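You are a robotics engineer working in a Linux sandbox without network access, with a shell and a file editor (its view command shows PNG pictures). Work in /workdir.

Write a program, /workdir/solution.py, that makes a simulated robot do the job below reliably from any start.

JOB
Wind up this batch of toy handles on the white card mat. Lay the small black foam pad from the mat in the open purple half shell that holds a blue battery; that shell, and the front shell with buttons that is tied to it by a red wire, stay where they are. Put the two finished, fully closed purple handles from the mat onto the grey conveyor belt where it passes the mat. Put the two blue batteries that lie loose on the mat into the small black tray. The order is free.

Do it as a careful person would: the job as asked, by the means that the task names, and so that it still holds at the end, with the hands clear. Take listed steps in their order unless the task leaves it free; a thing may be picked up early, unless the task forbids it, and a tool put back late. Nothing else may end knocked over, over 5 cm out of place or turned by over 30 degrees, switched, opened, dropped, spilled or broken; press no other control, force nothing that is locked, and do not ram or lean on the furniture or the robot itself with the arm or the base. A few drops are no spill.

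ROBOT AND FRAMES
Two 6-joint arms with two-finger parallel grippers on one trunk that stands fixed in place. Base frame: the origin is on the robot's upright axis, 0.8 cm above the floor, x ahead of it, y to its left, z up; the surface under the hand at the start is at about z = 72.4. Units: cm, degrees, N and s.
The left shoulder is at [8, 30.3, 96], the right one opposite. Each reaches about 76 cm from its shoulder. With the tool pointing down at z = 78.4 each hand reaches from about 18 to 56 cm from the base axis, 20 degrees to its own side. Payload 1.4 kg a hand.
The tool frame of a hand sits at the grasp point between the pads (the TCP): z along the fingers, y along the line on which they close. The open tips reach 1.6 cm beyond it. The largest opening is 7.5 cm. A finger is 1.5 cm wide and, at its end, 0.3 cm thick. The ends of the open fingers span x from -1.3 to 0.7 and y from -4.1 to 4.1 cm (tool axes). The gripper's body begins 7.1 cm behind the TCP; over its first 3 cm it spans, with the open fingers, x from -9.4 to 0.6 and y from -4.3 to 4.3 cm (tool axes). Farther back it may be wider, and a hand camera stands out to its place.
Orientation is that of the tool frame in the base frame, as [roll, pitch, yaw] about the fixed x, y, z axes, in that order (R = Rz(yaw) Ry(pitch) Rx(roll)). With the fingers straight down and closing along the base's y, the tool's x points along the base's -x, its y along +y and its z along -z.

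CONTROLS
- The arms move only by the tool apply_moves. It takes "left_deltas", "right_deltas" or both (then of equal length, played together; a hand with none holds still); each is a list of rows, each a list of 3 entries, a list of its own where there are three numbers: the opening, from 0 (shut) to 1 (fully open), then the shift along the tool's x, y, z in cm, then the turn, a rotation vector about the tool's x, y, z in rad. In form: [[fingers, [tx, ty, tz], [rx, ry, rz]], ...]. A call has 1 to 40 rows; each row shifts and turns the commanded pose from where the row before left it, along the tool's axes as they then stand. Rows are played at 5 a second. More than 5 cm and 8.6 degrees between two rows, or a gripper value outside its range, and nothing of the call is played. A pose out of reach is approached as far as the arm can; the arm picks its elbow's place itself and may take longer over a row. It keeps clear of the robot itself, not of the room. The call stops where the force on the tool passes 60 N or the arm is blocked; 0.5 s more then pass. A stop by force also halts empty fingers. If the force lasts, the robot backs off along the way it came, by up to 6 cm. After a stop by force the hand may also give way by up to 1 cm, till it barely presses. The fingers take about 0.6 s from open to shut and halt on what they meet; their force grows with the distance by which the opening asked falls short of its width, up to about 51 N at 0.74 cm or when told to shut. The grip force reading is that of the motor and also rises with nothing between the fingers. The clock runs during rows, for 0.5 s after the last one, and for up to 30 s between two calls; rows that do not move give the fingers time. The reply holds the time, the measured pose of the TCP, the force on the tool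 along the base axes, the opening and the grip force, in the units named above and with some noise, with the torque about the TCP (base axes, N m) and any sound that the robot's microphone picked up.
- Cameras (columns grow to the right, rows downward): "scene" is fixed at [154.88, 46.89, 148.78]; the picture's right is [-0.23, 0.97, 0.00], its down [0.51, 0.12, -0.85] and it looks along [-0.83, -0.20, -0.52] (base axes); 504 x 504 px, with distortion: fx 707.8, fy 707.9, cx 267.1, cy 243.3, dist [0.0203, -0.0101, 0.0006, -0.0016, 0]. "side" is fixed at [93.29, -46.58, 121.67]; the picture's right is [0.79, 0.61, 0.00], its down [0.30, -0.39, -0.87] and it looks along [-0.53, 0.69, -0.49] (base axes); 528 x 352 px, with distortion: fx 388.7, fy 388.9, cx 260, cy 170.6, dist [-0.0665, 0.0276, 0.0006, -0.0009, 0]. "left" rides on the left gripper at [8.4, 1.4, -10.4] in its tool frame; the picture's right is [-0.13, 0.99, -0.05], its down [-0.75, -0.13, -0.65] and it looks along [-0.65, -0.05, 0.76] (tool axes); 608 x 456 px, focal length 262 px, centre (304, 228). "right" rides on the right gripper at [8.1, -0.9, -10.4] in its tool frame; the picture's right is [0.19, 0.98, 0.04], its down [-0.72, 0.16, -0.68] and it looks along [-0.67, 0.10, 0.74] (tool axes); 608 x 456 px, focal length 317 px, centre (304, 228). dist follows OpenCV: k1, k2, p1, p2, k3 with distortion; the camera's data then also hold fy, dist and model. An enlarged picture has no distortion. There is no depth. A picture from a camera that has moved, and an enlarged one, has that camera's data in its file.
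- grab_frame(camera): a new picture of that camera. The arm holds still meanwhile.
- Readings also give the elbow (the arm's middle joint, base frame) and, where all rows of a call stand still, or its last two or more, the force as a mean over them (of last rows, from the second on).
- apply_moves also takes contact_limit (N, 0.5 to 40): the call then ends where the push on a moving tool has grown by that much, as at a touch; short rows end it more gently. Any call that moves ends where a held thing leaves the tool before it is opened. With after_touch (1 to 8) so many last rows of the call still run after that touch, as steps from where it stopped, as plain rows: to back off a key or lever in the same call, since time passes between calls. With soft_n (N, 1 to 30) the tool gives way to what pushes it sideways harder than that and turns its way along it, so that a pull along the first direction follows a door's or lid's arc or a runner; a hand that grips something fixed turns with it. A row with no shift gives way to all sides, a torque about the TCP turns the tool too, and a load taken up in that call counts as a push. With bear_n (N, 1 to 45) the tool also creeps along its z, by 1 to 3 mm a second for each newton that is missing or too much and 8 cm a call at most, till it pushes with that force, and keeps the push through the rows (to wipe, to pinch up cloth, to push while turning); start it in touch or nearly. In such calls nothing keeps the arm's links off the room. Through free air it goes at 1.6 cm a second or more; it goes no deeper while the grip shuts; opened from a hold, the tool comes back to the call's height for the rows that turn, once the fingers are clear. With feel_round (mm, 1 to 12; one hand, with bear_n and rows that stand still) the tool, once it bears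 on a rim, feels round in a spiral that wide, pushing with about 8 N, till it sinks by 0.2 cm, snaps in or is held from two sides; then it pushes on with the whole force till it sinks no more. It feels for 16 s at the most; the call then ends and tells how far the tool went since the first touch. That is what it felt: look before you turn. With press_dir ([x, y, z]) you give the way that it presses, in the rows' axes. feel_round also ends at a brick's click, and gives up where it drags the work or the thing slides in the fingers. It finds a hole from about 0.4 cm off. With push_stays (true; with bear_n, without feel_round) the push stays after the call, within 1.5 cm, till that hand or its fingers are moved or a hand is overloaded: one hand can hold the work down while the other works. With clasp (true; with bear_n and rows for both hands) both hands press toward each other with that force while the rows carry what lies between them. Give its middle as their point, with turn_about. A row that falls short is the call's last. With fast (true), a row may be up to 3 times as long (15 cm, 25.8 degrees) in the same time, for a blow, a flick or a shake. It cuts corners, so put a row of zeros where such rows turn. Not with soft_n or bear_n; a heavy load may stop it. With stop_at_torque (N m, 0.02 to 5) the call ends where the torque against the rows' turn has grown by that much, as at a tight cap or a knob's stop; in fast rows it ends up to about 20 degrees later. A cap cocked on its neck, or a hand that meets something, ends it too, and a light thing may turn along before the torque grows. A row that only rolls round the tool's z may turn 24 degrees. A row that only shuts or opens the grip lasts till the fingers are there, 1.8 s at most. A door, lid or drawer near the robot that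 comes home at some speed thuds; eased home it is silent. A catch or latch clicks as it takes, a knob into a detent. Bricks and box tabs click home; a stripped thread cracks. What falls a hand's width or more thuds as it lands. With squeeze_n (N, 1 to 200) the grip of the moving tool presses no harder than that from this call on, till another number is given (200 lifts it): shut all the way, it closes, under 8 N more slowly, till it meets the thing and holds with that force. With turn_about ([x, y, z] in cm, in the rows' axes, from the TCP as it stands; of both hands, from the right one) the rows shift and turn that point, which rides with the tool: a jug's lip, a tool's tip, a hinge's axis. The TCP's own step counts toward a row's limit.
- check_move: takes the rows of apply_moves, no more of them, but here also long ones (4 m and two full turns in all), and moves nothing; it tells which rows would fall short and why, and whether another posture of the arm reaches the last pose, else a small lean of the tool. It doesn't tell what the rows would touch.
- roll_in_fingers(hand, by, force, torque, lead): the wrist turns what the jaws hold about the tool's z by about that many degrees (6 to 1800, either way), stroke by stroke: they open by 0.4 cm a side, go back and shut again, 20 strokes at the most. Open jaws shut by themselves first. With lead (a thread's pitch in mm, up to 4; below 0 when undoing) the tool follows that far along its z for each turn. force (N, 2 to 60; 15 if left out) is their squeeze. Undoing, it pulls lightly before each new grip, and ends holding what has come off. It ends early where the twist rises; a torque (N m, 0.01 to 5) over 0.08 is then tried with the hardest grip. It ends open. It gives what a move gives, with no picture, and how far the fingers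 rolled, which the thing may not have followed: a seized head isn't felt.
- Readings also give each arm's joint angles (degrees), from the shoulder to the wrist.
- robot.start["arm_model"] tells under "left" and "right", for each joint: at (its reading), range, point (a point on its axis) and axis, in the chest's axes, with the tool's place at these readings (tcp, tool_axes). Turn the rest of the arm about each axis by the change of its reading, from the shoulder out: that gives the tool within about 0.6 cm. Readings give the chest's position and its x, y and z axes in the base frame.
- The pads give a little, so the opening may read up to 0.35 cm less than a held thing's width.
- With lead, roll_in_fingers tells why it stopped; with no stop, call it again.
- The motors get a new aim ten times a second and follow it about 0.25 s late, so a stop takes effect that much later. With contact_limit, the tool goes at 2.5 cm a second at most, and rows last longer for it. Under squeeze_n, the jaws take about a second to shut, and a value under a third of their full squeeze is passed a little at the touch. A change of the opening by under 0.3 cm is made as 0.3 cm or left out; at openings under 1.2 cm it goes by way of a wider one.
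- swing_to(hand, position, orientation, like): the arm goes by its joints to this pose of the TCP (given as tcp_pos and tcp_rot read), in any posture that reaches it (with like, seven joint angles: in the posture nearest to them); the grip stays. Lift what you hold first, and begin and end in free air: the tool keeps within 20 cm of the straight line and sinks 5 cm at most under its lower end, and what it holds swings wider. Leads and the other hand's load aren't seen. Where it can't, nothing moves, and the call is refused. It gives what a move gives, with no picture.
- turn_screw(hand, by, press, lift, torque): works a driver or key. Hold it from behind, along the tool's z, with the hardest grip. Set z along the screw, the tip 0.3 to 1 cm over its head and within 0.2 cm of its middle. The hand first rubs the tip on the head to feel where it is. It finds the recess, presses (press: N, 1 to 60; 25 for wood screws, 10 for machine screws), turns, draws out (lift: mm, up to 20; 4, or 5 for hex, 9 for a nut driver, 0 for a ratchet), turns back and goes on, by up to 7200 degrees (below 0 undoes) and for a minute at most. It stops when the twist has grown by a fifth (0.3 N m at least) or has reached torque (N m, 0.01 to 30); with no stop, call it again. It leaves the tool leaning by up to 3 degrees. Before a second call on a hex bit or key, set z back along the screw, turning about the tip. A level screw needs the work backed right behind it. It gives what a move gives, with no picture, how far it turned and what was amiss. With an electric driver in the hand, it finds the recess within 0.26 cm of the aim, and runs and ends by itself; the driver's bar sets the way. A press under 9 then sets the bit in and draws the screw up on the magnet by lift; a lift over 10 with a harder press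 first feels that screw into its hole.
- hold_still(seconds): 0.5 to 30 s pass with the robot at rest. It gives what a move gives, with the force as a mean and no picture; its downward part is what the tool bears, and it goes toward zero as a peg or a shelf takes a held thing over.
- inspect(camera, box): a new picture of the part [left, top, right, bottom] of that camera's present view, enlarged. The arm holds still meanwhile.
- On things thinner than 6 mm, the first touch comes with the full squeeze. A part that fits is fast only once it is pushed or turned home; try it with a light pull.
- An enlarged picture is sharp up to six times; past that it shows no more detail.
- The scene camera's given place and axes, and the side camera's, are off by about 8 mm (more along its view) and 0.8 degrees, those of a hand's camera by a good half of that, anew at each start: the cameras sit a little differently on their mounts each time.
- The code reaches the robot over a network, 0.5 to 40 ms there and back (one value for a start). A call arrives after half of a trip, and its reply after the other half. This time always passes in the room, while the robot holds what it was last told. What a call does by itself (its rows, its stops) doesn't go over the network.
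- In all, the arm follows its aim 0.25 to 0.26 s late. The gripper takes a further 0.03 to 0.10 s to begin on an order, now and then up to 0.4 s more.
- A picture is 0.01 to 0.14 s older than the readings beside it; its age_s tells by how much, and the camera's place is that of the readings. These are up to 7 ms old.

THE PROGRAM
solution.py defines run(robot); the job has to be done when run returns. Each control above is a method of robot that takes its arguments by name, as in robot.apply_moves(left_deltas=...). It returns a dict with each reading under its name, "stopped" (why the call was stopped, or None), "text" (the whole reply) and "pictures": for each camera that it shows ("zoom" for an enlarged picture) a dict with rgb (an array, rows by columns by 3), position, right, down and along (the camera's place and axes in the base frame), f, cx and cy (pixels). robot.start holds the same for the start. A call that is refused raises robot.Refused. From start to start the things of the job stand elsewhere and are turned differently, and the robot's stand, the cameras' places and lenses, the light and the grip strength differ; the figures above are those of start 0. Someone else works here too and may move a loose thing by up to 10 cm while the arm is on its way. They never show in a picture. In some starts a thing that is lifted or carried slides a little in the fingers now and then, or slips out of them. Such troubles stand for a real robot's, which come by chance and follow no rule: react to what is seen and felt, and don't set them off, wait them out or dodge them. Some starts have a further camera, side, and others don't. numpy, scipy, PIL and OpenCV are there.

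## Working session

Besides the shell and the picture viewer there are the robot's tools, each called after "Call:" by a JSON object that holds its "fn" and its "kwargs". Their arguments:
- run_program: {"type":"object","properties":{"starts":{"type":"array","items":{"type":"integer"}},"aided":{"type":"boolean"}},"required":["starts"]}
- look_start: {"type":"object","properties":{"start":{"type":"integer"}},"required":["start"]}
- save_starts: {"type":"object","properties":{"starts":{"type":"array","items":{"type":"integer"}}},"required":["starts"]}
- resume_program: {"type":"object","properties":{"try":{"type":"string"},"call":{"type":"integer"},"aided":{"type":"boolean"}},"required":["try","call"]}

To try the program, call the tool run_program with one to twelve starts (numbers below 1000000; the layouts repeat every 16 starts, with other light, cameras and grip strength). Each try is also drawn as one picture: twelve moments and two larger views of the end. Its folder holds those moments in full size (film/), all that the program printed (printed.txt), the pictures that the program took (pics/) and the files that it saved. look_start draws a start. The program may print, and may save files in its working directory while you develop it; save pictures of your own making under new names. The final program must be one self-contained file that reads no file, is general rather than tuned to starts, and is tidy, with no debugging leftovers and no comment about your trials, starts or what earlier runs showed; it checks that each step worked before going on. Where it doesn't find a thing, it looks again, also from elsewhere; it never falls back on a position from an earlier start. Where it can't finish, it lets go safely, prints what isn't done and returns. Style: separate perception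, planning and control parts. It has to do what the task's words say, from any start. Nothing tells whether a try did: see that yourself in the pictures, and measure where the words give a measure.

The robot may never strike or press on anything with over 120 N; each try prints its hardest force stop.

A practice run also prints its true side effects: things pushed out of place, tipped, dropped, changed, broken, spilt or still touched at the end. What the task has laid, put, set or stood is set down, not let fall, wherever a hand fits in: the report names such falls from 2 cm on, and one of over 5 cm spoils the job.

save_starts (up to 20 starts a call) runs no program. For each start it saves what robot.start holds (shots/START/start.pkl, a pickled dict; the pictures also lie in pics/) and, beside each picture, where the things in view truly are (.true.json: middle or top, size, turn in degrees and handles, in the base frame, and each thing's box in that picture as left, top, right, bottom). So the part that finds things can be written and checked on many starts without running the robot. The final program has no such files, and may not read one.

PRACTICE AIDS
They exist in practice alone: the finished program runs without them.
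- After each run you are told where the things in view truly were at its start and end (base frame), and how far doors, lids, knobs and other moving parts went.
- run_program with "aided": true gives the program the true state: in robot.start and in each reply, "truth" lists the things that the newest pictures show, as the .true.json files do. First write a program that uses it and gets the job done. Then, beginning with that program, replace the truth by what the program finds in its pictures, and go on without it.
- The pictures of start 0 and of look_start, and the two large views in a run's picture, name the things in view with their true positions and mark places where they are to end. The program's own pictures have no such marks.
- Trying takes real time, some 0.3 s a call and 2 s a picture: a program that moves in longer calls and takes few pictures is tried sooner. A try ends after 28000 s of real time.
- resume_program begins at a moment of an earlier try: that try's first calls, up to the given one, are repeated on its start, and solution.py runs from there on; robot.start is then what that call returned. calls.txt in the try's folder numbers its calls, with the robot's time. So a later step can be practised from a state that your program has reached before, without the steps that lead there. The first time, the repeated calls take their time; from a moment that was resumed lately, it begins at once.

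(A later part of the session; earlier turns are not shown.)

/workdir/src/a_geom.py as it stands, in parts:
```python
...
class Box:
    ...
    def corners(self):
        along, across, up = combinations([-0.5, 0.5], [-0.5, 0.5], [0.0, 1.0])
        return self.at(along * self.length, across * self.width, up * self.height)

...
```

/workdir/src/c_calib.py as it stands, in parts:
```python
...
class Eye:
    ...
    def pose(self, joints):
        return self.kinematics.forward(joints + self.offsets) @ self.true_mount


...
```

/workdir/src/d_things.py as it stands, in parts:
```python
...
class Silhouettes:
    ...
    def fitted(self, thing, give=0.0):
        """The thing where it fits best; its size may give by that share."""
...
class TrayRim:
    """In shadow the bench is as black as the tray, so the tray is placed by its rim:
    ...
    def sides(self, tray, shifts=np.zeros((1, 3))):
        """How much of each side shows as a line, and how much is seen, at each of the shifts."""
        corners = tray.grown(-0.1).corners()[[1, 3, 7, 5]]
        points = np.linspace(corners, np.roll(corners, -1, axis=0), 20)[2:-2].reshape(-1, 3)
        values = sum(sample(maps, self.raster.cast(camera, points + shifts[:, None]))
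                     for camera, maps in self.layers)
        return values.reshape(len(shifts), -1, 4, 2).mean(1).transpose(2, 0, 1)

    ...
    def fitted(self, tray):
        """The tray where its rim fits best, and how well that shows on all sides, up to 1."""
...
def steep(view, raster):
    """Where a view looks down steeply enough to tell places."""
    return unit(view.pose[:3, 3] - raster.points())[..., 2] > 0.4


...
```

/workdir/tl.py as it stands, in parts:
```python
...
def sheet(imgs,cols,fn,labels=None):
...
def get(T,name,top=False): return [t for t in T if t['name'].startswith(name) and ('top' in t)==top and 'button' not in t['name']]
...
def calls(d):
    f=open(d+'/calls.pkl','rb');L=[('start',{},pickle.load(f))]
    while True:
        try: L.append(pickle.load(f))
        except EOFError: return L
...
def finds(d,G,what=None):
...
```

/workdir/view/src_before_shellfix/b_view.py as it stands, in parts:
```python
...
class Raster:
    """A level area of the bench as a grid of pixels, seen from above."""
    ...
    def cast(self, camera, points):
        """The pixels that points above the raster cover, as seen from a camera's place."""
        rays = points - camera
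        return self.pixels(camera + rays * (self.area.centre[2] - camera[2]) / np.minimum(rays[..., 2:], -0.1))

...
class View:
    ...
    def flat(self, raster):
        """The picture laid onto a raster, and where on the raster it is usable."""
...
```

```bash
cd /workdir && grep -n "LAYOUT\|PLAN\|STOP\|track\|sound\|heard" runs/028_start6016/dbg.txt | cut -c1-230; echo; grep -B14 -A6 "STOP" runs/028_start6016/dbg.txt | cut -c1-200
```

```text
34:LAYOUT ha[-14.3, -12.4] ha[-12.9, 12.7] fr[-7.3, 0.2] op[-3.4, -0.2] ba[-18.7, -2.3] ba[-17.4, 3.3] tr[-32.2, 12.5] ha[16.5, -16.5] ha[18.5, -3.6] fo[8.3, -4.3] [ -0.   -17.64  -0.2 ]
35:PLAN battery left a0>0 b-8 span0 m34 @2.1,-0.0,24 c1.7 lift3.0 [41.77 12.03 71.9 ] [28.7  -0.99 72.  ]
39:track battery 0.97 1.0 [-0.02  0.    0.  ] 0
42:track battery 0.97 1.0 [-0.02 -0.    0.  ] 1
49:track tray 0.88 0.72 [-0.36 -0.01  0.  ]
60:track battery 1.0 1.0 [-0.11 -0.07  0.  ] -2
61:PLAN battery left a0>0 b-8 span0 m30 @-2.1,0.5,12 c1.0 lift3.0 [36.08 12.66 71.9 ] [28.11 -5.54 72.  ]
64:track battery 0.96 1.0 [-0.02  0.01  0.  ] 0
67:track battery 0.96 1.0 [ 0.01 -0.01  0.  ] 0
74:track tray 0.86 0.72 [-0. -0.  0.]
85:track battery 1.0 1.0 [-0.18  0.09  0.  ] 1
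86:PLAN handle left a-16>-16 b-24 span0 m9 @5.9,11.4,40 c2.3 lift2.5 [51.36 17.55 71.9 ] [66.14 38.64 71.6 ]
89:track handle 0.99 0.94 [0.1  0.01 0.  ] 0
92:track handle 1.0 0.92 [-0.05  0.01  0.  ] 1
111:track handle 1.0 0.95 [0.63 0.02 0.  ] 0
112:PLAN handle left a12>12 b0 span0 m8 @-7.9,6.7,0 c1.1 lift3.0 [26.28 16.05 71.9 ] [61.84 24.68 71.6 ]
115:track handle 0.98 1.0 [-0.12 -0.04  0.  ] 0
118:track handle 0.98 0.99 [ 0.07 -0.01  0.  ] 0
136:track handle 0.99 1.0 [ 0.06 -0.11  0.  ] 0
137:PLAN foam pad left a-0>-0 b8 span0 m30 @-4.6,0.0,0 c1.5 lift4.0 [40.62 39.07 71.9 ] [33.56 25.92 73.14]
140:track pad 0.74 [ 0.14 -0.08  0.  ]
143:track pad 0.78 [-0.14  0.14  0.  ]
148:  #135 STOP stopped in row 3 (left hand): the held thing left the tool; the commanded pose is now the measured one []
185:LAYOUT ha[-8.2, -23.6]* ha[4.8, -28.8]* fr[-7.3, 0.2] op[-3.3, -0.5] ba[-34.2, 13.4]* ba[-30.3, 12.1]* tr[-32.2, 12.5] ha[16.5, -16.5] ha[18.5, -3.6] fo[8.2, -4.5] [  0.   -17.39  -0.2 ]
186:PLAN foam pad left a0>0 b0 span0 m39 @-4.6,-0.0,-0 c1.6 lift4.0 [40.83 39.   71.9 ] [33.81 26.01 73.14]
189:track pad 0.75 [0.05 0.07 0.  ]
192:track pad 0.7 [-0.07 -0.09  0.  ]
200:track open shell 0.77 0.31 [-0.21  0.03  0.  ] 1
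237:LAYOUT ha[-8.2, -23.6]* ha[4.7, -29.0]* fr[-7.2, 0.1] op[-3.3, -0.4] ba[-34.2, 13.4]* ba[-30.1, 12.2]* tr[-32.4, 12.5] ha[16.5, -16.5] ha[18.5, -3.6] fo[-3.9, 4.0]* [  0.   -17.39  -0.2 ]

  #123 l p0.4 [60.6  24.64 78.92] err [ 0.17  0.   -0.09] Fz -1.6 w 6.36 pl 0.74 sag 0.2
  #124 sight 18 slack [-0.15 -0.03  0.02  0.1   0.21  0.12]
track handle 0.99 1.0 [ 0.06 -0.11  0.  ] 0
PLAN foam pad left a-0>-0 b8 span0 m30 @-4.6,0.0,0 c1.5 lift4.0 [40.62 39.07 71.9 ] [33.56 25.92 73.14]
  #125 l p3.0 [40.54 39.26 78.84] err [-0.04  0.02  0.02] Fz 1.4 w 3.05 pl 0.74 sag 0.19
  #126 sight 63 slack [ 0.29 -0.2  -0.12 -0.08 -0.05 -0.25]
track pad 0.74 [ 0.14 -0.08  0.  ]
  #128 l p0.8 [40.56 39.42 75.59] err [-0.01 -0.04  0.04] Fz 1.9 w 3.05 pl 0.74 sag 0.16
  #129 sight 52 slack [ 0.4  -0.19 -0.16 -0.12 -0.03 -0.18]
track pad 0.78 [-0.14  0.14  0.  ]
  #131 l p0.4 [40.49 39.24 75.44] err [ 0.   -0.06  0.  ] Fz 1.6 w 3.05 pl 0.74 sag 0.16
  #132 l p0.4 [40.49 39.21 74.64] err [-0.08  0.03 -0.05] Fz 0.8 w 3.05 pl 0.74 sag 0.18
  #133 l p0.4 [40.49 39.24 73.84] err [0.18 0.06 0.04] Fz 3.0 w 3.05 pl 0.74 sag 0.16
  #134 shut w 0.43 6.6 [40.49 39.17 73.69]
  #135 STOP stopped in row 3 (left hand): the held thing left the tool; the commanded pose is now the measured one []
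  #136 l p1.2 [40.54 39.26 77.84] err [-0.03 -0.01 -0.07] Fz -2.2 w 0.41 pl 0.67 sag 0.03
  #137 l p0.4 [40.51 39.25 76.79] err [-0.11  0.    0.12] Fz 1.0 w 0.41 pl 0.68 sag -0.03
  #138 l p0.4 [40.51 39.25 75.8 ] err [-0.04 -0.02 -0.06] Fz 2.0 w 0.41 pl 0.68 sag 0.0
  #139 l p0.4 [40.51 39.25 74.82] err [-0.03  0.    0.  ] Fz 1.2 w 0.41 pl 0.68 sag -0.0
  #140 l p0.4 [40.51 39.25 73.84] err [0.02 0.04 0.02] Fz 1.4 w 0.41 pl 0.68 sag -0.01
  #142 open 1.53 1.54
```

```bash
cd /workdir && grep -n "LAYOUT\|PLAN\|STOP\|track\|sound\|heard" runs/028_start6017/dbg.txt | cut -c1-230; echo;  grep -n "LAYOUT\|PLAN\|STOP\|track\|sound\|heard\|tray" runs/028_start6023/dbg.txt | cut -c1-230; cat sh.py
```

```text
34:LAYOUT ha[-12.1, 11.8] ha[-11.8, -13.0] fr[-6.7, 0.1] op[-2.8, -0.2] ba[-12.0, 6.7] ba[-14.7, -0.5] tr[-29.8, 0.3] ha[17.7, -17.5] ha[18.7, -4.6] fo[9.0, -4.4] [ -0.   -16.56  -0.2 ]
35:PLAN battery right a-0>-0 b0 span0 m27 @2.1,0.0,24 c2.6 lift3.0 [35.83  2.48 73.62] [ 32.04 -12.27  73.72]
38:track battery 0.96 1.0 [0.01 0.03 0.  ] 0
41:track battery 0.96 1.0 [-0.02  0.01  0.  ] 0
49:track tray 0.9 0.97 [0.1  0.14 0.  ]
59:track battery 1.0 1.0 [0.02 0.09 0.  ] 2
60:PLAN battery left a-4>-4 b-8 span0 m10 @-2.1,-0.0,24 c1.7 lift3.0 [28.71  5.58 73.62] [ 36.04 -13.07  73.72]
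64:track battery 0.94 1.0 [-0.03 -0.01  0.  ] 0
67:track battery 0.94 1.0 [-0.04 -0.    0.  ] 0
75:track tray 0.89 0.89 [-0.24 -0.04  0.  ]
86:track battery 1.0 1.0 [-0.09 -0.07  0.  ] 0
87:PLAN handle left a-16>-16 b0 span0 m7 @11.8,11.8,15 c1.6 lift2.5 [48.48  4.68 73.62] [65.46 26.87 73.32]
90:track handle 0.74 1.0 [0.03 0.17 0.  ] 0
93:track handle 0.73 1.0 [0.02 0.02 0.  ] 0
113:track handle 0.57 1.0 [-0.55  2.47  0.  ] -7
140:LAYOUT ha[12.4, -32.5]* ha[-12.3, 11.7] fr[-6.7, 0.7] op[-2.7, -0.3] ba[-30.2, -1.6]* ba[-29.7, 2.6]* tr[-29.6, 0.2] ha[17.3, -17.2] ha[18.4, -4.2] fo[8.9, -4.5] [ -0.   -16.56  -0.2 ]
141:PLAN handle left a-8>-8 b0 span0 m7 @3.9,6.8,0 c1.1 lift3.0 [23.77  5.54 73.62] [59.75 19.5  73.32]
144:track handle 0.99 1.0 [-0.05  0.04  0.  ] 0
147:track handle 0.99 1.0 [0.06 0.01 0.  ] 0
165:track handle 1.0 1.0 [0.11 0.05 0.  ] -1
166:PLAN foam pad left a-0>-0 b8 span0 m21 @-4.7,0.0,0 c1.2 lift4.0 [41.11 25.82 73.62] [31.59 14.12 74.89]
169:track pad 0.77 [-0.02 -0.11  0.  ]
172:track pad 0.77 [0.1  0.02 0.  ]
180:track open shell 0.75 0.27 [-0.02  0.02  0.  ] 1
217:LAYOUT ha[12.3, -32.5]* ha[3.9, -23.2]* fr[-6.7, 0.3] op[-2.7, -0.4] ba[-30.0, 2.2]* ba[-30.3, -1.6]* tr[-29.8, 0.1] ha[17.7, -17.5] ha[18.7, -4.6] fo[-3.3, 4.3]* [ -0.   -16.56  -0.2 ]

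29:cand tray 1.34
30:tray rim 0.57
34:LAYOUT ha[-17.4, -15.1] ha[-13.0, 14.4] fr[-7.9, 0.1] op[-3.2, -0.2] ba[-23.9, -9.2] ba[-22.2, 7.3] tr[-38.1, 11.0] ha[19.8, -19.0] ha[21.6, -4.3] fo[10.1, -4.7] [ -0.   -18.32  -0.2 ]
35:PLAN battery left a4>4 b-24 span0 m15 @-2.4,0.5,12 c4.4 lift3.0 [58.79 38.84 84.05] [53.88 12.71 84.15]
38:track battery 0.93 0.94 [0.42 0.04 0.  ] 1
41:track battery 0.9 0.85 [0.29 0.04 0.  ] -1
49:track tray 0.45 0.85 [0.07 0.26 0.  ]
80:cand tray 1.44
81:tray rim 0.4
82:cand tray 0.54
86:LAYOUT ha[-17.5, -15.1] ha[-13.0, 14.5] fr[-7.8, 0.0] op[-3.2, -0.2] ba[-24.2, -8.4] ba[-22.2, 7.3] ha[19.5, -18.7] ha[21.8, -4.0] fo[10.0, -4.8] [ -0.   -18.32  -0.2 ]
87:PLAN handle left a20>27 b0 span0 m7 @9.0,6.9,0 c4.2 lift2.5 [59.05 47.54 84.05] [49.6  74.22 83.75]
90:track handle 0.98 1.0 [-0.01  0.06  0.  ] -1
93:track handle 0.98 1.0 [ 0.1  -0.01  0.  ] 0
111:track handle 0.98 1.0 [-0.47 -0.73  0.  ] 0
112:PLAN handle left a-16>-30 b8 span0 m8 @-13.5,7.0,0 c3.3 lift3.5 [33.76 31.59 84.05] [64.   57.02 83.75]
115:track handle 0.99 0.99 [-0.09  0.07  0.  ] 0
118:track handle 0.99 0.98 [0.6  0.53 0.  ] 0
138:track handle 0.86 1.0 [-0.39  0.56  0.  ] 0
139:PLAN foam pad left a-0>-0 b0 span0 m27 @-5.1,-0.0,0 c0.8 lift4.0 [33.27 61.6  84.05] [35.09 44.75 85.42]
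142:track pad 0.83 [ 0.01 -0.03  0.  ]
145:track pad 0.69 [0.08 0.13 0.  ]
153:track open shell 0.76 0.4 [-0.28  0.09  0.  ] 1
185:cand tray 1.46
186:tray rim 0.54
190:LAYOUT ha[-13.2, -25.3]* ha[8.5, -25.6]* fr[-7.8, 0.1] op[-3.2, -0.4] ba[-24.2, -8.3] ba[-22.1, 7.3] tr[-38.1, 11.0] ha[19.8, -19.0] ha[21.6, -4.3] fo[-3.9, 4.8]* [  0.   -18.57  -0.2 ]
191:PLAN battery left a-0>-0 b-24 span0 m13 @-2.4,0.5,12 c4.7 lift3.0 [58.29 37.98 84.05] [53.9  12.71 84.15]
194:track battery 0.87 1.0 [0.15 0.08 0.  ] 0
197:track battery 0.74 1.0 [-0.07 -0.02  0.  ] 0
204:track tray 0.57 0.83 [-0.19  0.33  0.  ]
217:track battery 0.99 1.0 [0.4  0.05 0.  ] 1
218:PLAN battery left a0>0 b-8 span0 m13 @2.4,0.0,24 c0.8 lift3.0 [45.12 29.38 84.05] [51.08 16.32 84.15]
221:track battery 0.94 1.0 [-0.03 -0.04  0.  ] 0
224:track battery 0.92 1.0 [-0.03 -0.02  0.  ] 0
232:track tray 0.82 0.83 [-0.05 -0.43  0.  ]
243:track battery 0.98 1.0 [-0.9  -0.17  0.  ] -1
265:cand tray 1.31
266:tray rim 0.53
270:LAYOUT ha[-13.1, -25.3]* ha[8.4, -25.6]* fr[-7.8, 0.0] op[-3.2, -0.2] ba[-41.4, 11.6]* ba[-35.8, 10.9]* tr[-38.0, 11.0] ha[19.8, -19.0] ha[21.6, -4.3] fo[-3.9, 5.0]* [  0.   -18.57  -0.2 ]
import sys; from tl import *
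d=glob.glob(f'runs/{sys.argv[1]}*')[0];L=calls(d);ns=[int(a) for a in sys.argv[2:]]
I=[pic(L,n)['rgb'] for n in ns];print([i.shape for i in I])
w=640 if len(I)<=4 else 426
sheet([cv2.resize(i,(w,w*i.shape[0]//i.shape[1]),interpolation=cv2.INTER_AREA) for i in I],2 if len(I)<=4 else 3,'view/s.png',ns)
```

```bash
cd /workdir && for f in runs/0[12]*/dbg.txt; do sed -n '/PLAN foam/,/open 1/p' $f | grep "shut w" | awk -v f=$f '{printf "%s %s %s | ", substr(f,6,16), $4, $5}'; done | fold -w 200; echo; sed -n 100,114p runs/028_start6017/dbg.txt | cut -c1-150; sed -n 44,52p runs/028_start6023/dbg.txt | cut -c1-150; cat tl.py
```

```text
012_start0/dbg.t 0.73 2.5 | 012_start11/dbg. 0.9 1.1 | 013_start13/dbg. 1.05 1.2 | 013_start2/dbg.t 0.86 2.5 | 013_start27/dbg. 0.99 1.2 | 013_start4/dbg.t 1.01 2.1 | 014_start17/dbg. 0.76 1.9 | 014_s
tart21/dbg. 0.58 3.8 | 014_start22/dbg. 1.08 1.6 | 014_start23/dbg. 3.04 1.8 | 014_start24/dbg. 1.14 1.3 | 014_start25/dbg. 1.12 1.7 | 014_start30/dbg. 0.87 1.7 | 016_start39/dbg. 1.29 1.3 | 017_start
26/dbg. 0.73 1.5 | 017_start28/dbg. 1.22 1.2 | 017_start31/dbg. 1.22 1.0 | 017_start38/dbg. 0.99 1.6 | 017_start46/dbg. 0.88 1.7 | 017_start51/dbg. 0.74 2.0 | 019_start108/dbg 0.81 2.3 | 020_start1003
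/db 1.02 1.5 | 020_start2517/db 0.44 4.5 | 020_start40961/d 0.5 4.0 | 020_start777777/ 0.81 2.1 | 021_start114/dbg 1.12 1.4 | 021_start114/dbg 1.18 1.0 | 021_start114/dbg 1.38 14.1 | 021_start115/dbg 
0.63 2.6 | 021_start115/dbg 1.24 15.6 | 022_start131/dbg 0.54 3.6 | 022_start131/dbg 0.68 2.2 | 023_start131/dbg 0.65 2.3 | 023_start131/dbg 0.61 2.6 | 024_start5000/db 0.82 3.0 | 024_start5002/db 0.6
2 2.0 | 024_start5003/db 0.57 3.1 | 024_start5005/db 0.82 2.4 | 024_start5006/db 1.26 1.5 | 024_start5007/db 0.89 1.8 | 024_start5012/db 1.28 1.0 | 024_start5015/db 0.16 37.9 | 025_start5006/db 1.18 1
.1 | 027_start5006/db 1.18 1.1 | 028_start6016/db 0.43 6.6 | 028_start6016/db 0.77 1.7 | 028_start6017/db 0.84 2.0 | 028_start6018/db 0.96 1.8 | 028_start6019/db 0.7 1.9 | 028_start6020/db 1.28 0.6 | 
028_start6021/db 0.54 3.0 | 028_start6022/db 1.08 1.4 | 028_start6023/db 1.14 1.5 | 
  #80 l p1.6 [65.19 26.82 78.59] err [-0.18  0.12 -0.2 ] Fz -0.1 w 3.19 pl 0.68 sag 0.31
  #81 sight 0 slack [ 0. -0.  0. -0.  0. -0.]
  #82 l p0.8 [65.19 26.82 77.79] err [0.08 0.05 0.03] Fz -0.8 w 3.19 pl 0.68 sag 0.29
  #83 sight 0 slack [0. 0. 0. 0. 0. 0.]
  #84 l p0.4 [65.24 26.86 77.15] err [-0.2   0.06 -0.01] Fz 0.2 w 3.19 pl 0.69 sag 0.3
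  #85 l p0.4 [65.22 26.84 76.47] err [-0.32 -0.04 -0.41] Fz 1.8 w 3.19 pl 0.68 sag 0.5
  #86 l p0.4 [65.19 26.82 75.79] err [0.29 0.03 0.34] Fz -0.7 w 3.19 pl 0.64 sag 0.34
  #87 l p0.4 [65.19 26.82 75.79] err [ 0.37 -0.    0.27] Fz -2.5 w 3.19 pl 0.64 sag 0.19
  #92 open 5.31 5.35
  #93 l p0.4 [65.11 26.81 76.79] err [ 0.23 -0.04 -0.24] Fz -2.0 w 5.35 pl 0.64 sag 0.3
  #95 open 6.31 6.36
  #96 l p0.4 [63.78 26.58 80.79] err [-0.36 -0.01 -0.2 ] Fz -1.8 w 6.36 pl 0.64 sag 0.41
  #97 sight 12 slack [ 0.31 -0.24 -0.05 -0.05 -0.14  0.33]
track handle 0.57 1.0 [-0.55  2.47  0.  ] -7
  #98 l p3.0 [32.26 26.24 88.62] err [0.31 0.11 0.15] Fz 0.7 w 6.36 pl 0.65 sag 0.33
  #34 l p0.4 [58.77 39.08 85.95] err [-0.15 -0.01 -0.06] Fz -1.0 w 3.08 pl 0.73 sag 0.29
  #35 shut w 1.43 15.4 [58.88 39.07 85.95]
  #36 l p0.8 [58.38 38.48 88.95] err [ 0.15  0.07 -0.23] Fz -2.3 w 1.43 pl 0.75 sag 0.39
  #37 l p1.6 [53.51 13.1  88.95] err [0.11 0.13 0.15] Fz -0.8 w 1.4 pl 0.79 sag 0.33
  #38 sight 0 slack [ 0.  0.  0. -0.  0. -0.]
track tray 0.45 0.85 [0.07 0.26 0.  ]
  #39 l p1.2 [58.38 38.48 88.95] err [0.09 0.04 0.19] Fz -0.8 w 1.4 pl 0.79 sag 0.23
  #40 l p0.4 [58.47 38.52 88.34] err [ 0.1  -0.09  0.39] Fz 1.3 w 1.4 pl 0.77 sag 0.04
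  #41 l p0.4 [58.47 38.52 87.54] err [-0.03 -0.03 -0.11] Fz 0.7 w 1.4 pl 0.77 sag 0.09
import pickle, json, numpy as np, cv2, glob, os
def load(s):
    st=pickle.load(open(f'/workdir/shots/{s}/start.pkl','rb'))
    tr=json.load(open(f'/workdir/shots/{s}/pics/000_scene.true.json'))['things']
    return st,tr
def sheet(imgs,cols,fn,labels=None):
    h=max(i.shape[0] for i in imgs); w=max(i.shape[1] for i in imgs)
    rows=(len(imgs)+cols-1)//cols
    S=np.zeros((rows*h,cols*w,3),np.uint8)
    for k,i in enumerate(imgs):
        i=np.ascontiguousarray(i)
        if labels: cv2.putText(i,str(labels[k]),(4,16),0,0.6,(255,255,0),2)
        S[k//cols*h:k//cols*h+i.shape[0],k%cols*w:k%cols*w+i.shape[1]]=i
    cv2.imwrite(fn,S[...,::-1])
def alltruth(s):
    T=[]
    for k in range(s%16,64,16):
      for f in glob.glob(f'/workdir/shots/{k}/pics/*.true.json'):
        for t in json.load(open(f))['things']:
            t.pop('box',None)
            p=np.array(t.get('centre',t.get('top')))
            if not any(u['name']==t['name'] and ('top' in u)==('top' in t) and np.linalg.norm(np.array(u.get('centre',u.get('top')))-p)<1.5 for u in T): T.append(t)
    return T
def get(T,name,top=False): return [t for t in T if t['name'].startswith(name) and ('top' in t)==top and 'button' not in t['name']]
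def unpack(p):
    p=dict(p)
    if 'png' in p: p['rgb']=cv2.imdecode(p.pop('png'),1)
    return p
def loadlog(d):
    st,L=pickle.load(open(d+'/log.pkl','rb'))
    st['pictures']={c:unpack(p) for c,p in st['pictures'].items()}
    for l in L: l['pic']=unpack(l['pic'])
    return st,L
def truemat(s):
    T=alltruth(s);b=get(T,'conveyor',1)[0];k=b['size'][0]/56.3;a=np.radians(b['yaw']+90);n=np.array([np.cos(a),np.sin(a),0]);t=np.array([-n[1],n[0],0])
    m=get(T,'card mat',1)
    return (np.array(m[0]['top']) if m else np.array(b['top'])+k*(4.08*t-30.56*n+[0,0,.25])),a+np.radians(92),k
np.set_printoptions(precision=2,suppress=True,linewidth=200)
def drawbox(I,raster,b,col=(255,0,0)):
    P=raster.pixels(b.at(np.array([-1,1,1,-1])*b.length/2,np.array([-1,-1,1,1])*b.width/2))
    cv2.polylines(I,[(P*16).round().astype(np.int32)],True,col,1,cv2.LINE_AA,4)
def u8(x): return np.ascontiguousarray(np.clip(x,0,255).astype(np.uint8))
from scipy.spatial.transform import Rotation
def tool(S,h):
    P=np.eye(4);P[:3,:3]=Rotation.from_euler('xyz',S[h+'_tcp_rot'],degrees=True).as_matrix();P[:3,3]=S[h+'_tcp_pos'];return P
def loadcal(s,G):
    c=pickle.load(open(f'/workdir/view/cal{s}.pkl','rb'))
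    def up(v): return None if v is None else G['View'](v[0].astype(np.float32),v[1],v[2],np.float32(v[3]))
    mat=G['Box'](**c['mat']);tm,ty,k=truemat(s)
    def tf(p): return np.array(p)-tm+mat.centre
    return mat,c['white'],up(c['overview']),[up(v) for v in c['tiles']],[(t,h,up(v),up(z)) for t,h,v,z in c['S']],tf,k
def runtruth(s):
    fn=f'/workdir/view/truth{s}.pkl'
    if os.path.exists(fn): return pickle.load(open(fn,'rb'))
    T=alltruth(s)
    for d in glob.glob(f'/workdir/runs/00[45]_start{s}'):
      for l in pickle.load(open(d+'/log.pkl','rb'))[1]:
        for t in l['truth']:
            p=np.array(t.get('centre',t.get('top')))
            if not any(u['name']==t['name'] and ('top' in u)==('top' in t) and np.linalg.norm(np.array(u.get('centre',u.get('top')))-p)<1.5 for u in T): T.append(t)
    pickle.dump(T,open(fn,'wb'));return T
def calls(d):
    f=open(d+'/calls.pkl','rb');L=[('start',{},pickle.load(f))]
    while True:
        try: L.append(pickle.load(f))
        except EOFError: return L
def pic(L,n,cam='zoom'): return unpack(L[n][2]['pictures'][cam])
def finds(d,G,what=None):
    import types
    f=open(d+'/finder.pkl','rb');K={k.name:k for k in vars(G).values() if isinstance(k,G.Kind)}
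    def bx(b): return None if b is None else G.Box(*b[1:]) if b[0] is None else G.Thing(*b[1:],K[b[0]])
    while True:
        try: r=pickle.load(f)
        except EOFError: return
        if what and r['what']!=what: continue
        r['views']=[G.View(np.float32(cv2.imdecode(a,1)),p,l,np.float32(cv2.imdecode(u,0))) for a,p,l,u in r['views']]
        for k in ('mat','belt','thing','found'): r[k]=bx(r.get(k))
        r['things']=[bx(t) for t in r['things']]
        yield types.SimpleNamespace(**r)
```

```bash
cd /workdir && export OMP_NUM_THREADS=1 OPENBLAS_NUM_THREADS=1 && python - <<'E'
from tl import *
L=calls('runs/028_start6016')
for n in range(132,146):
    nm,k,r=L[n]
    print(n,nm,{a:b for a,b in k.items() if 'deltas' not in a},[round(x[0]*7.5,2) for x in k.get('left_deltas',[])][:3],r.get('clock'),r.get('left_width'),r.get('left_gripper_force'),r.get('left_tcp_pos'),r.get('stopped'))
print(L[134][2]['text']);print(L[135][2]['text'])
L=calls('runs/024_start5015')
for n in range(1,len(L)):
    nm,k,r=L[n]
    if k.get('squeeze_n')==2:
        for m in range(n-1,n+14):
            nm,k,r=L[m];s='left' if 'left_deltas' in k else 'right'
            if nm=='apply_moves':print(m,nm,{a:b for a,b in k.items() if 'deltas' not in a},[round(x[0]*7.5,2) for x in k.get(s+'_deltas',[])][:3],r.get('clock'),r.get(s+'_width'),r.get(s+'_gripper_force'),r.get(s+'_tcp_pos'),r.get('stopped'))
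E
```

```text
132 apply_moves {} [np.float64(3.01), np.float64(3.01), np.float64(3.01)] 247.8 3.05 0.1 [41.1, 39.9, 75.41] None
133 apply_moves {} [np.float64(3.01), np.float64(3.01), np.float64(3.01)] 249.2 3.05 0.0 [41.38, 39.96, 74.7] None
134 apply_moves {'squeeze_n': 2} [0.3, 0.3, 0.3] 252.3 0.43 6.6 [41.2, 39.83, 74.5] None
135 apply_moves {} [0.3, 0.3, 0.3] 253.7 0.41 5.8 [41.15, 39.89, 74.93] stopped in row 3 (left hand): the held thing left the tool; the commanded pose is now the measured one
136 apply_moves {} [0.3, 0.3, 0.3] 255.4 0.41 5.5 [41.15, 39.88, 78.63] None
137 apply_moves {} [0.3, 0.3, 0.3] 257.3 0.41 5.6 [41.06, 39.89, 77.75] None
138 apply_moves {} [0.3, 0.3, 0.3] 259.1 0.41 5.5 [41.15, 39.88, 76.58] None
139 apply_moves {} [0.3, 0.3, 0.3] 260.8 0.41 5.7 [41.17, 39.91, 75.65] None
140 apply_moves {} [0.3, 0.3, 0.3] 262.3 0.41 5.6 [41.24, 39.95, 74.67] None
141 apply_moves {'squeeze_n': 10} [np.float64(0.97), np.float64(0.97)] 264.1 0.94 1.1 [41.27, 39.92, 74.64] None
142 apply_moves {'squeeze_n': 10} [np.float64(1.53), np.float64(1.53)] 265.0 1.54 0.1 [41.26, 39.95, 74.65] None
143 apply_moves {} [np.float64(1.53), np.float64(1.53), np.float64(1.53)] 266.9 1.54 0.0 [41.33, 39.97, 75.57] None
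144 apply_moves {'squeeze_n': 10} [np.float64(2.13), np.float64(2.13)] 268.1 2.14 0.1 [41.49, 39.99, 75.82] None
145 apply_moves {'squeeze_n': 10} [np.float64(2.71), np.float64(2.71)] 269.0 2.74 0.0 [41.45, 40.03, 75.81] None
clock: 252.3
left_tcp_pos: [41.2, 39.83, 74.5]
left_tcp_rot: [-177.7, -7.6, -70.9]
left_contact_force: [0.1, 1.9, 0.6]
left_mean force: [-1.18, -0.59, 1.45]
left_ft_torque: [-0.09, 0.05, -0.01]
left_width: 0.43
left_gripper_force: 6.6
left_joint angles: [-26.0, 39.6, 0.0, 111.6, 27.4, 82.1, 83.3]
left_elbow: [22.88, 38.22, 116.39]
right_tcp_pos: [28.07, -44.74, 107.17]
right_tcp_rot: [178.3, 19.1, 142.7]
right_contact_force: [1.3, -0.2, 1.6]
right_mean force: [1.53, -0.67, 1.41]
right_ft_torque: [0.02, 0.0, -0.03]
right_width: 7.49
right_gripper_force: 0.0
right_joint angles: [-34.7, -6.0, 0.0, 88.7, 78.1, 89.2, 2.5]
right_elbow: [5.41, -29.61, 122.29]
left joints allow a turn about the tool's z of: [210.0, -30.0]
chest position: [0.0, 0.01, 95.98]
chest axes: [[1.0, 0.0, 0.0], [0.0, 1.0, 0.0], [0.0, 0.0, 1.0]]
clock: 253.7
left_tcp_pos: [41.15, 39.89, 74.93]
left_tcp_rot: [-177.6, -7.8, -70.5]
left_contact_force: [0.7, 0.1, -0.9]
left_ft_torque: [-0.01, 0.0, -0.03]
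left_width: 0.41
left_gripper_force: 5.8
left_joint angles: [-26.2, 38.8, 0.0, 111.8, 28.0, 82.0, 83.5]
left_elbow: [22.6, 38.21, 116.61]
right_tcp_pos: [28.08, -44.73, 107.17]
right_tcp_rot: [178.3, 19.1, 142.7]
right_contact_force: [0.2, -0.1, 0.0]
right_ft_torque: [0.0, -0.01, 0.01]
right_width: 7.49
right_gripper_force: 0.0
right_joint angles: [-34.6, -6.0, 0.0, 88.7, 78.1, 89.2, 2.5]
right_elbow: [5.41, -29.61, 122.29]
left joints allow a turn about the tool's z of: [210.0, -30.0]
chest position: [0.0, 0.01, 95.98]
chest axes: [[1.0, 0.0, 0.0], [0.0, 1.0, 0.0], [0.0, 0.0, 1.0]]
stopped in row 3 (left hand): the held thing left the tool; the commanded pose is now the measured one
132 apply_moves {} [np.float64(3.27), np.float64(3.27), np.float64(3.27)] 221.8 3.17 0.1 [34.07, 63.82, 87.16] None
133 apply_moves {'squeeze_n': 2} [0.3, 0.3, 0.3] 225.7 0.16 37.9 [34.11, 63.77, 86.98] stopped in row 5 (left hand): the held thing left the tool; the commanded pose is now the measured one
134 apply_moves {} [0.3, 0.3, 0.3] 228.5 0.34 9.4 [34.0, 63.73, 91.5] None
135 apply_moves {} [0.3, 0.3, 0.3] 233.3 0.52 5.4 [36.76, 45.94, 90.9] None
137 apply_moves {} [0.3, 0.3, 0.3] 235.0 0.52 6.4 [36.88, 46.18, 89.48] None
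139 apply_moves {} [0.3, 0.3, 0.3] 236.4 0.52 6.1 [36.71, 46.11, 89.28] None
140 apply_moves {} [0.3, 0.3, 0.3] 237.9 0.52 5.8 [36.8, 46.16, 88.54] None
141 apply_moves {} [0.3, 0.3, 0.3] 239.6 0.52 6.4 [36.86, 46.18, 87.52] None
142 apply_moves {'squeeze_n': 10} [np.float64(1.0), np.float64(1.0)] 241.5 1.04 1.5 [36.84, 46.18, 87.53] None
143 apply_moves {'squeeze_n': 10} [np.float64(1.49), np.float64(1.49)] 242.6 1.46 0.0 [36.85, 46.19, 87.53] None
144 apply_moves {'squeeze_n': 10} [np.float64(1.97), np.float64(1.97)] 243.7 1.95 0.0 [36.87, 46.19, 87.54] None
145 apply_moves {} [np.float64(1.97), np.float64(1.97), np.float64(1.97)] 245.8 1.95 0.0 [36.61, 46.03, 88.24] None
146 apply_moves {} [np.float64(2.97), np.float64(2.97), np.float64(2.97)] 248.9 2.96 0.1 [36.51, 46.01, 92.31] None
```

```bash
cd /workdir && export OMP_NUM_THREADS=1 OPENBLAS_NUM_THREADS=1 && sed -n 86,101p runs/028_start6017/dbg.txt | cut -c1-150; python sh.py 028_start6017 73 81 83 97
```

```text
track battery 1.0 1.0 [-0.09 -0.07  0.  ] 0
PLAN handle left a-16>-16 b0 span0 m7 @11.8,11.8,15 c1.6 lift2.5 [48.48  4.68 73.62] [65.46 26.87 73.32]
  #70 l p3.0 [46.87  5.24 81.09] err [-0.11  0.07 -0.05] Fz 0.6 w 4.76 pl 0.69 sag 0.13
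  #71 sight 51 slack [ 0.37 -0.27 -0.03  0.07 -0.18  0.15]
track handle 0.74 1.0 [0.03 0.17 0.  ] 0
  #72 l p0.8 [47.49  4.99 79.37] err [-0.11  0.08  0.08] Fz 0.7 w 4.76 pl 0.69 sag 0.09
  #73 sight 43 slack [ 0.37 -0.34 -0.03  0.08 -0.17  0.09]
track handle 0.73 1.0 [0.02 0.02 0.  ] 0
  #74 l p0.4 [47.63  4.91 78.61] err [-0.12  0.03 -0.01] Fz 1.6 w 4.76 pl 0.69 sag 0.1
  #75 l p0.4 [47.88  4.83 77.77] err [ 0.   -0.03 -0.03] Fz 0.8 w 4.76 pl 0.69 sag 0.11
  #76 l p0.4 [48.13  4.74 76.93] err [-0.13 -0.02 -0.06] Fz 1.2 w 4.76 pl 0.69 sag 0.14
  #77 l p0.4 [48.39  4.66 76.09] err [0.06 0.   0.03] Fz 1.4 w 4.76 pl 0.69 sag 0.12
  #78 shut w 3.19 30.2 [48.58  4.62 76.2 ]
  #79 l p0.8 [48.22  4.77 78.59] err [ 0.1  -0.04 -0.22] Fz -2.9 w 3.19 pl 0.7 sag 0.22
  #80 l p1.6 [65.19 26.82 78.59] err [-0.18  0.12 -0.2 ] Fz -0.1 w 3.19 pl 0.68 sag 0.31
  #81 sight 0 slack [ 0. -0.  0. -0.  0. -0.]
[(456, 608, 3), (456, 608, 3), (456, 608, 3), (456, 608, 3)]
```

View /workdir/view/s.png

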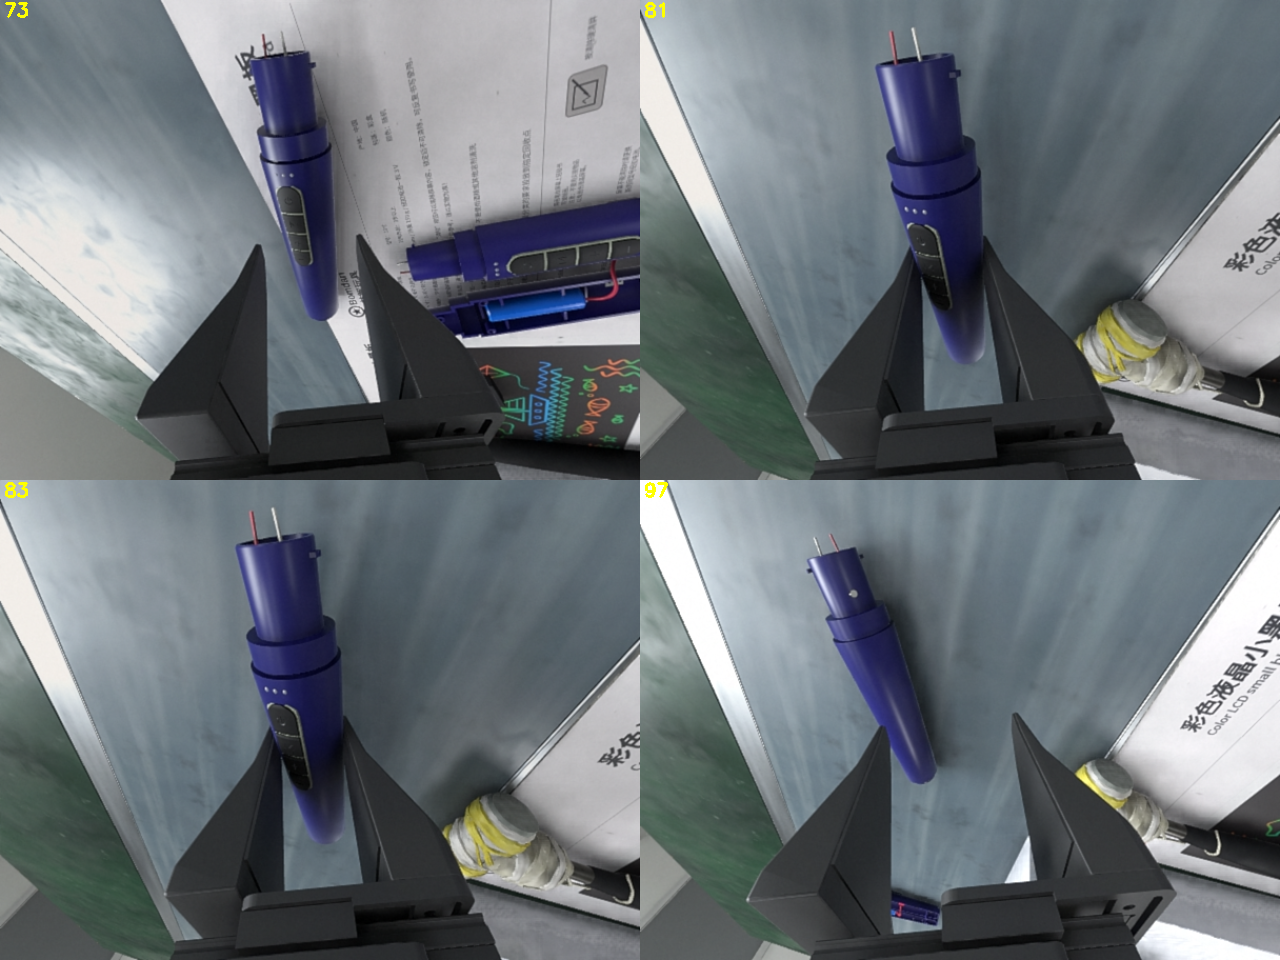

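```bash
cd /workdir && export OMP_NUM_THREADS=1 OPENBLAS_NUM_THREADS=1; grep -B1 "track tray" runs/028_start6023/dbg.txt | cut -c1-100; for f in runs/02[0-9]*/dbg.txt; do echo -n "$(echo $f | cut -c6-20) "; grep "tray rim\|track tray" $f | awk '{printf "%s%s ", ($1=="track"?"t":"s"), $3}'; echo; done
```

```text
  #38 sight 0 slack [ 0.  0.  0. -0.  0. -0.]
track tray 0.45 0.85 [0.07 0.26 0.  ]
--
  #179 sight 0 slack [0. 0. 0. 0. 0. 0.]
track tray 0.57 0.83 [-0.19  0.33  0.  ]
--
  #202 sight 0 slack [ 0. -0.  0.  0.  0. -0.]
track tray 0.82 0.83 [-0.05 -0.43  0.  ]
020_start1003/d t0.94 t0.88 t0.95 
020_start2517/d t0.78 t0.82 
020_start40961/ t0.85 t0.79 
020_start777777 t0.91 t0.92 
021_start114/db t0.22 t0.95 t0.86 
021_start115/db t0.77 t0.76 
022_start131/db t0.76 t0.93 
023_start131/db s0.86 s0.8 t0.73 t0.9 s0.92 s0.9 s0.92 
024_start5000/d s0.77 t0.72 t0.89 s0.87 s0.85 
024_start5002/d s0.74 t0.81 t0.88 s0.83 
024_start5003/d s0.85 t0.86 t0.9 s0.89 s0.9 
024_start5005/d s0.85 t0.86 t0.79 s0.87 
024_start5006/d s0.86 t0.71 t0.92 s0.93 s0.94 s0.92 
024_start5007/d s0.84 t0.87 t0.92 s0.84 s0.86 s0.85 
024_start5012/d s0.78 t0.94 t0.95 s0.79 s0.89 
024_start5015/d s0.6 t0.8 t0.79 s0.57 
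025_start5006/d s0.87 t0.76 t0.93 s0.93 
026_start5006/d 
027_start5006/d s0.86 t0.76 t0.9 s0.94 s0.94 
028_start6016/d s0.83 t0.88 t0.86 s0.89 s0.86 
028_start6017/d s0.87 t0.9 t0.89 s0.8 s0.85 
028_start6018/d s0.79 t0.78 t0.85 s0.88 
028_start6019/d s0.77 t0.82 t0.86 s0.88 
028_start6020/d s0.76 t0.92 t0.91 s0.79 
028_start6021/d s0.68 t0.72 t0.75 s0.78 
028_start6022/d s0.84 t0.92 t0.96 s0.86 
028_start6023/d s0.57 t0.45 s0.4 s0.54 t0.57 t0.82 s0.53 
```

```bash
cd /workdir && export OMP_NUM_THREADS=1 OPENBLAS_NUM_THREADS=1 && cat > t50.py <<'E'
import sys; from tl import *; import solution as G, types
d=glob.glob(f'runs/{sys.argv[1]}*')[0]
I=[];lab=[];tray=None
for r in finds(d,G):
    if r.what=='layout':
        T=[t for t in r.things if t.kind is G.TRAY]; tray=T[0] if T else tray
        if len(sys.argv)>2 and r.n not in map(int,sys.argv[2:]): print('skip',r.n); continue
    elif r.thing.kind is not G.TRAY: continue
    if len(sys.argv)>2 and r.n not in map(int,sys.argv[2:]): print('skip',r.n); continue
    R=G.TrayRim(r.views,tray);f,s=R.fitted(tray)
    print(r.what,r.n,round(s,2))
    for k,v in enumerate(r.views):
        ra=G.Raster(R.raster.area,20);rgb,seen=v.flat(ra)
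        if seen.mean()<0.1: continue
        R1=G.TrayRim([v],tray);print('   ',k,R1.sides(f)[:,0].ravel(),G.steep(v,ra).mean().round(2),R1.fitted(tray)[1].round(2))
        im=u8((rgb/255)**0.6*255*(0.5+0.5*seen[...,None]));P=ra.cast(v.pose[:3,3],f.corners()[[1,3,7,5]])
        for p in P: cv2.circle(im,tuple(int(x) for x in p),2,(255,0,0),-1)
        I.append(im);lab.append(f'{r.n}:{k}')
sheet(I[:16],4,'view/s.png',lab[:16])
E
python t50.py 028_start6023
```

```text
layout 27 0.57
    3 [0.   0.34 0.93 0.45 0.   0.38 1.   0.45] 0.46 0.97
    6 [0.21 0.86 0.94 0.98 1.   1.   1.   1.  ] 1.0 0.66
    7 [0.3  0.28 0.31 0.98 1.   0.29 0.33 1.  ] 1.0 0.73
track 38 0.45
    0 [0.09 0.96 0.3  0.78 0.39 1.   0.4  1.  ] 1.0 0.45
layout 69 0.36
    1 [0.   0.43 0.91 0.   0.   0.43 1.   0.  ] 0.45 0.93
    2 [0.   0.   0.86 0.6  0.   0.   0.98 0.61] 1.0 0.93
    3 [0.   0.   0.31 0.49 0.   0.   0.32 0.51] 1.0 0.81
    4 [0.1  0.99 0.91 0.99 1.   1.   1.   1.  ] 1.0 0.56
    5 [0.   0.39 0.47 0.   0.   0.65 0.51 0.  ] 1.0 0.95
layout 169 0.54
    4 [0.   0.   0.67 0.8  0.   0.   0.75 0.82] 1.0 0.97
    5 [0.21 0.94 0.97 0.99 1.   1.   1.   1.  ] 1.0 0.72
track 179 0.57
    0 [0.06 0.96 0.11 0.64 0.54 1.   0.49 1.  ] 0.99 0.57
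track 202 0.83
    0 [0.04 0.99 0.75 0.44 0.11 1.   1.   0.56] 1.0 0.83
layout 233 0.53
    2 [0.   0.   0.65 0.69 0.   0.   0.66 0.7 ] 1.0 0.98
    4 [0.12 0.97 1.   0.99 1.   1.   1.   1.  ] 1.0 0.57
    5 [0.12 0.35 0.   0.39 0.14 0.38 0.   0.41] 1.0 0.89
```

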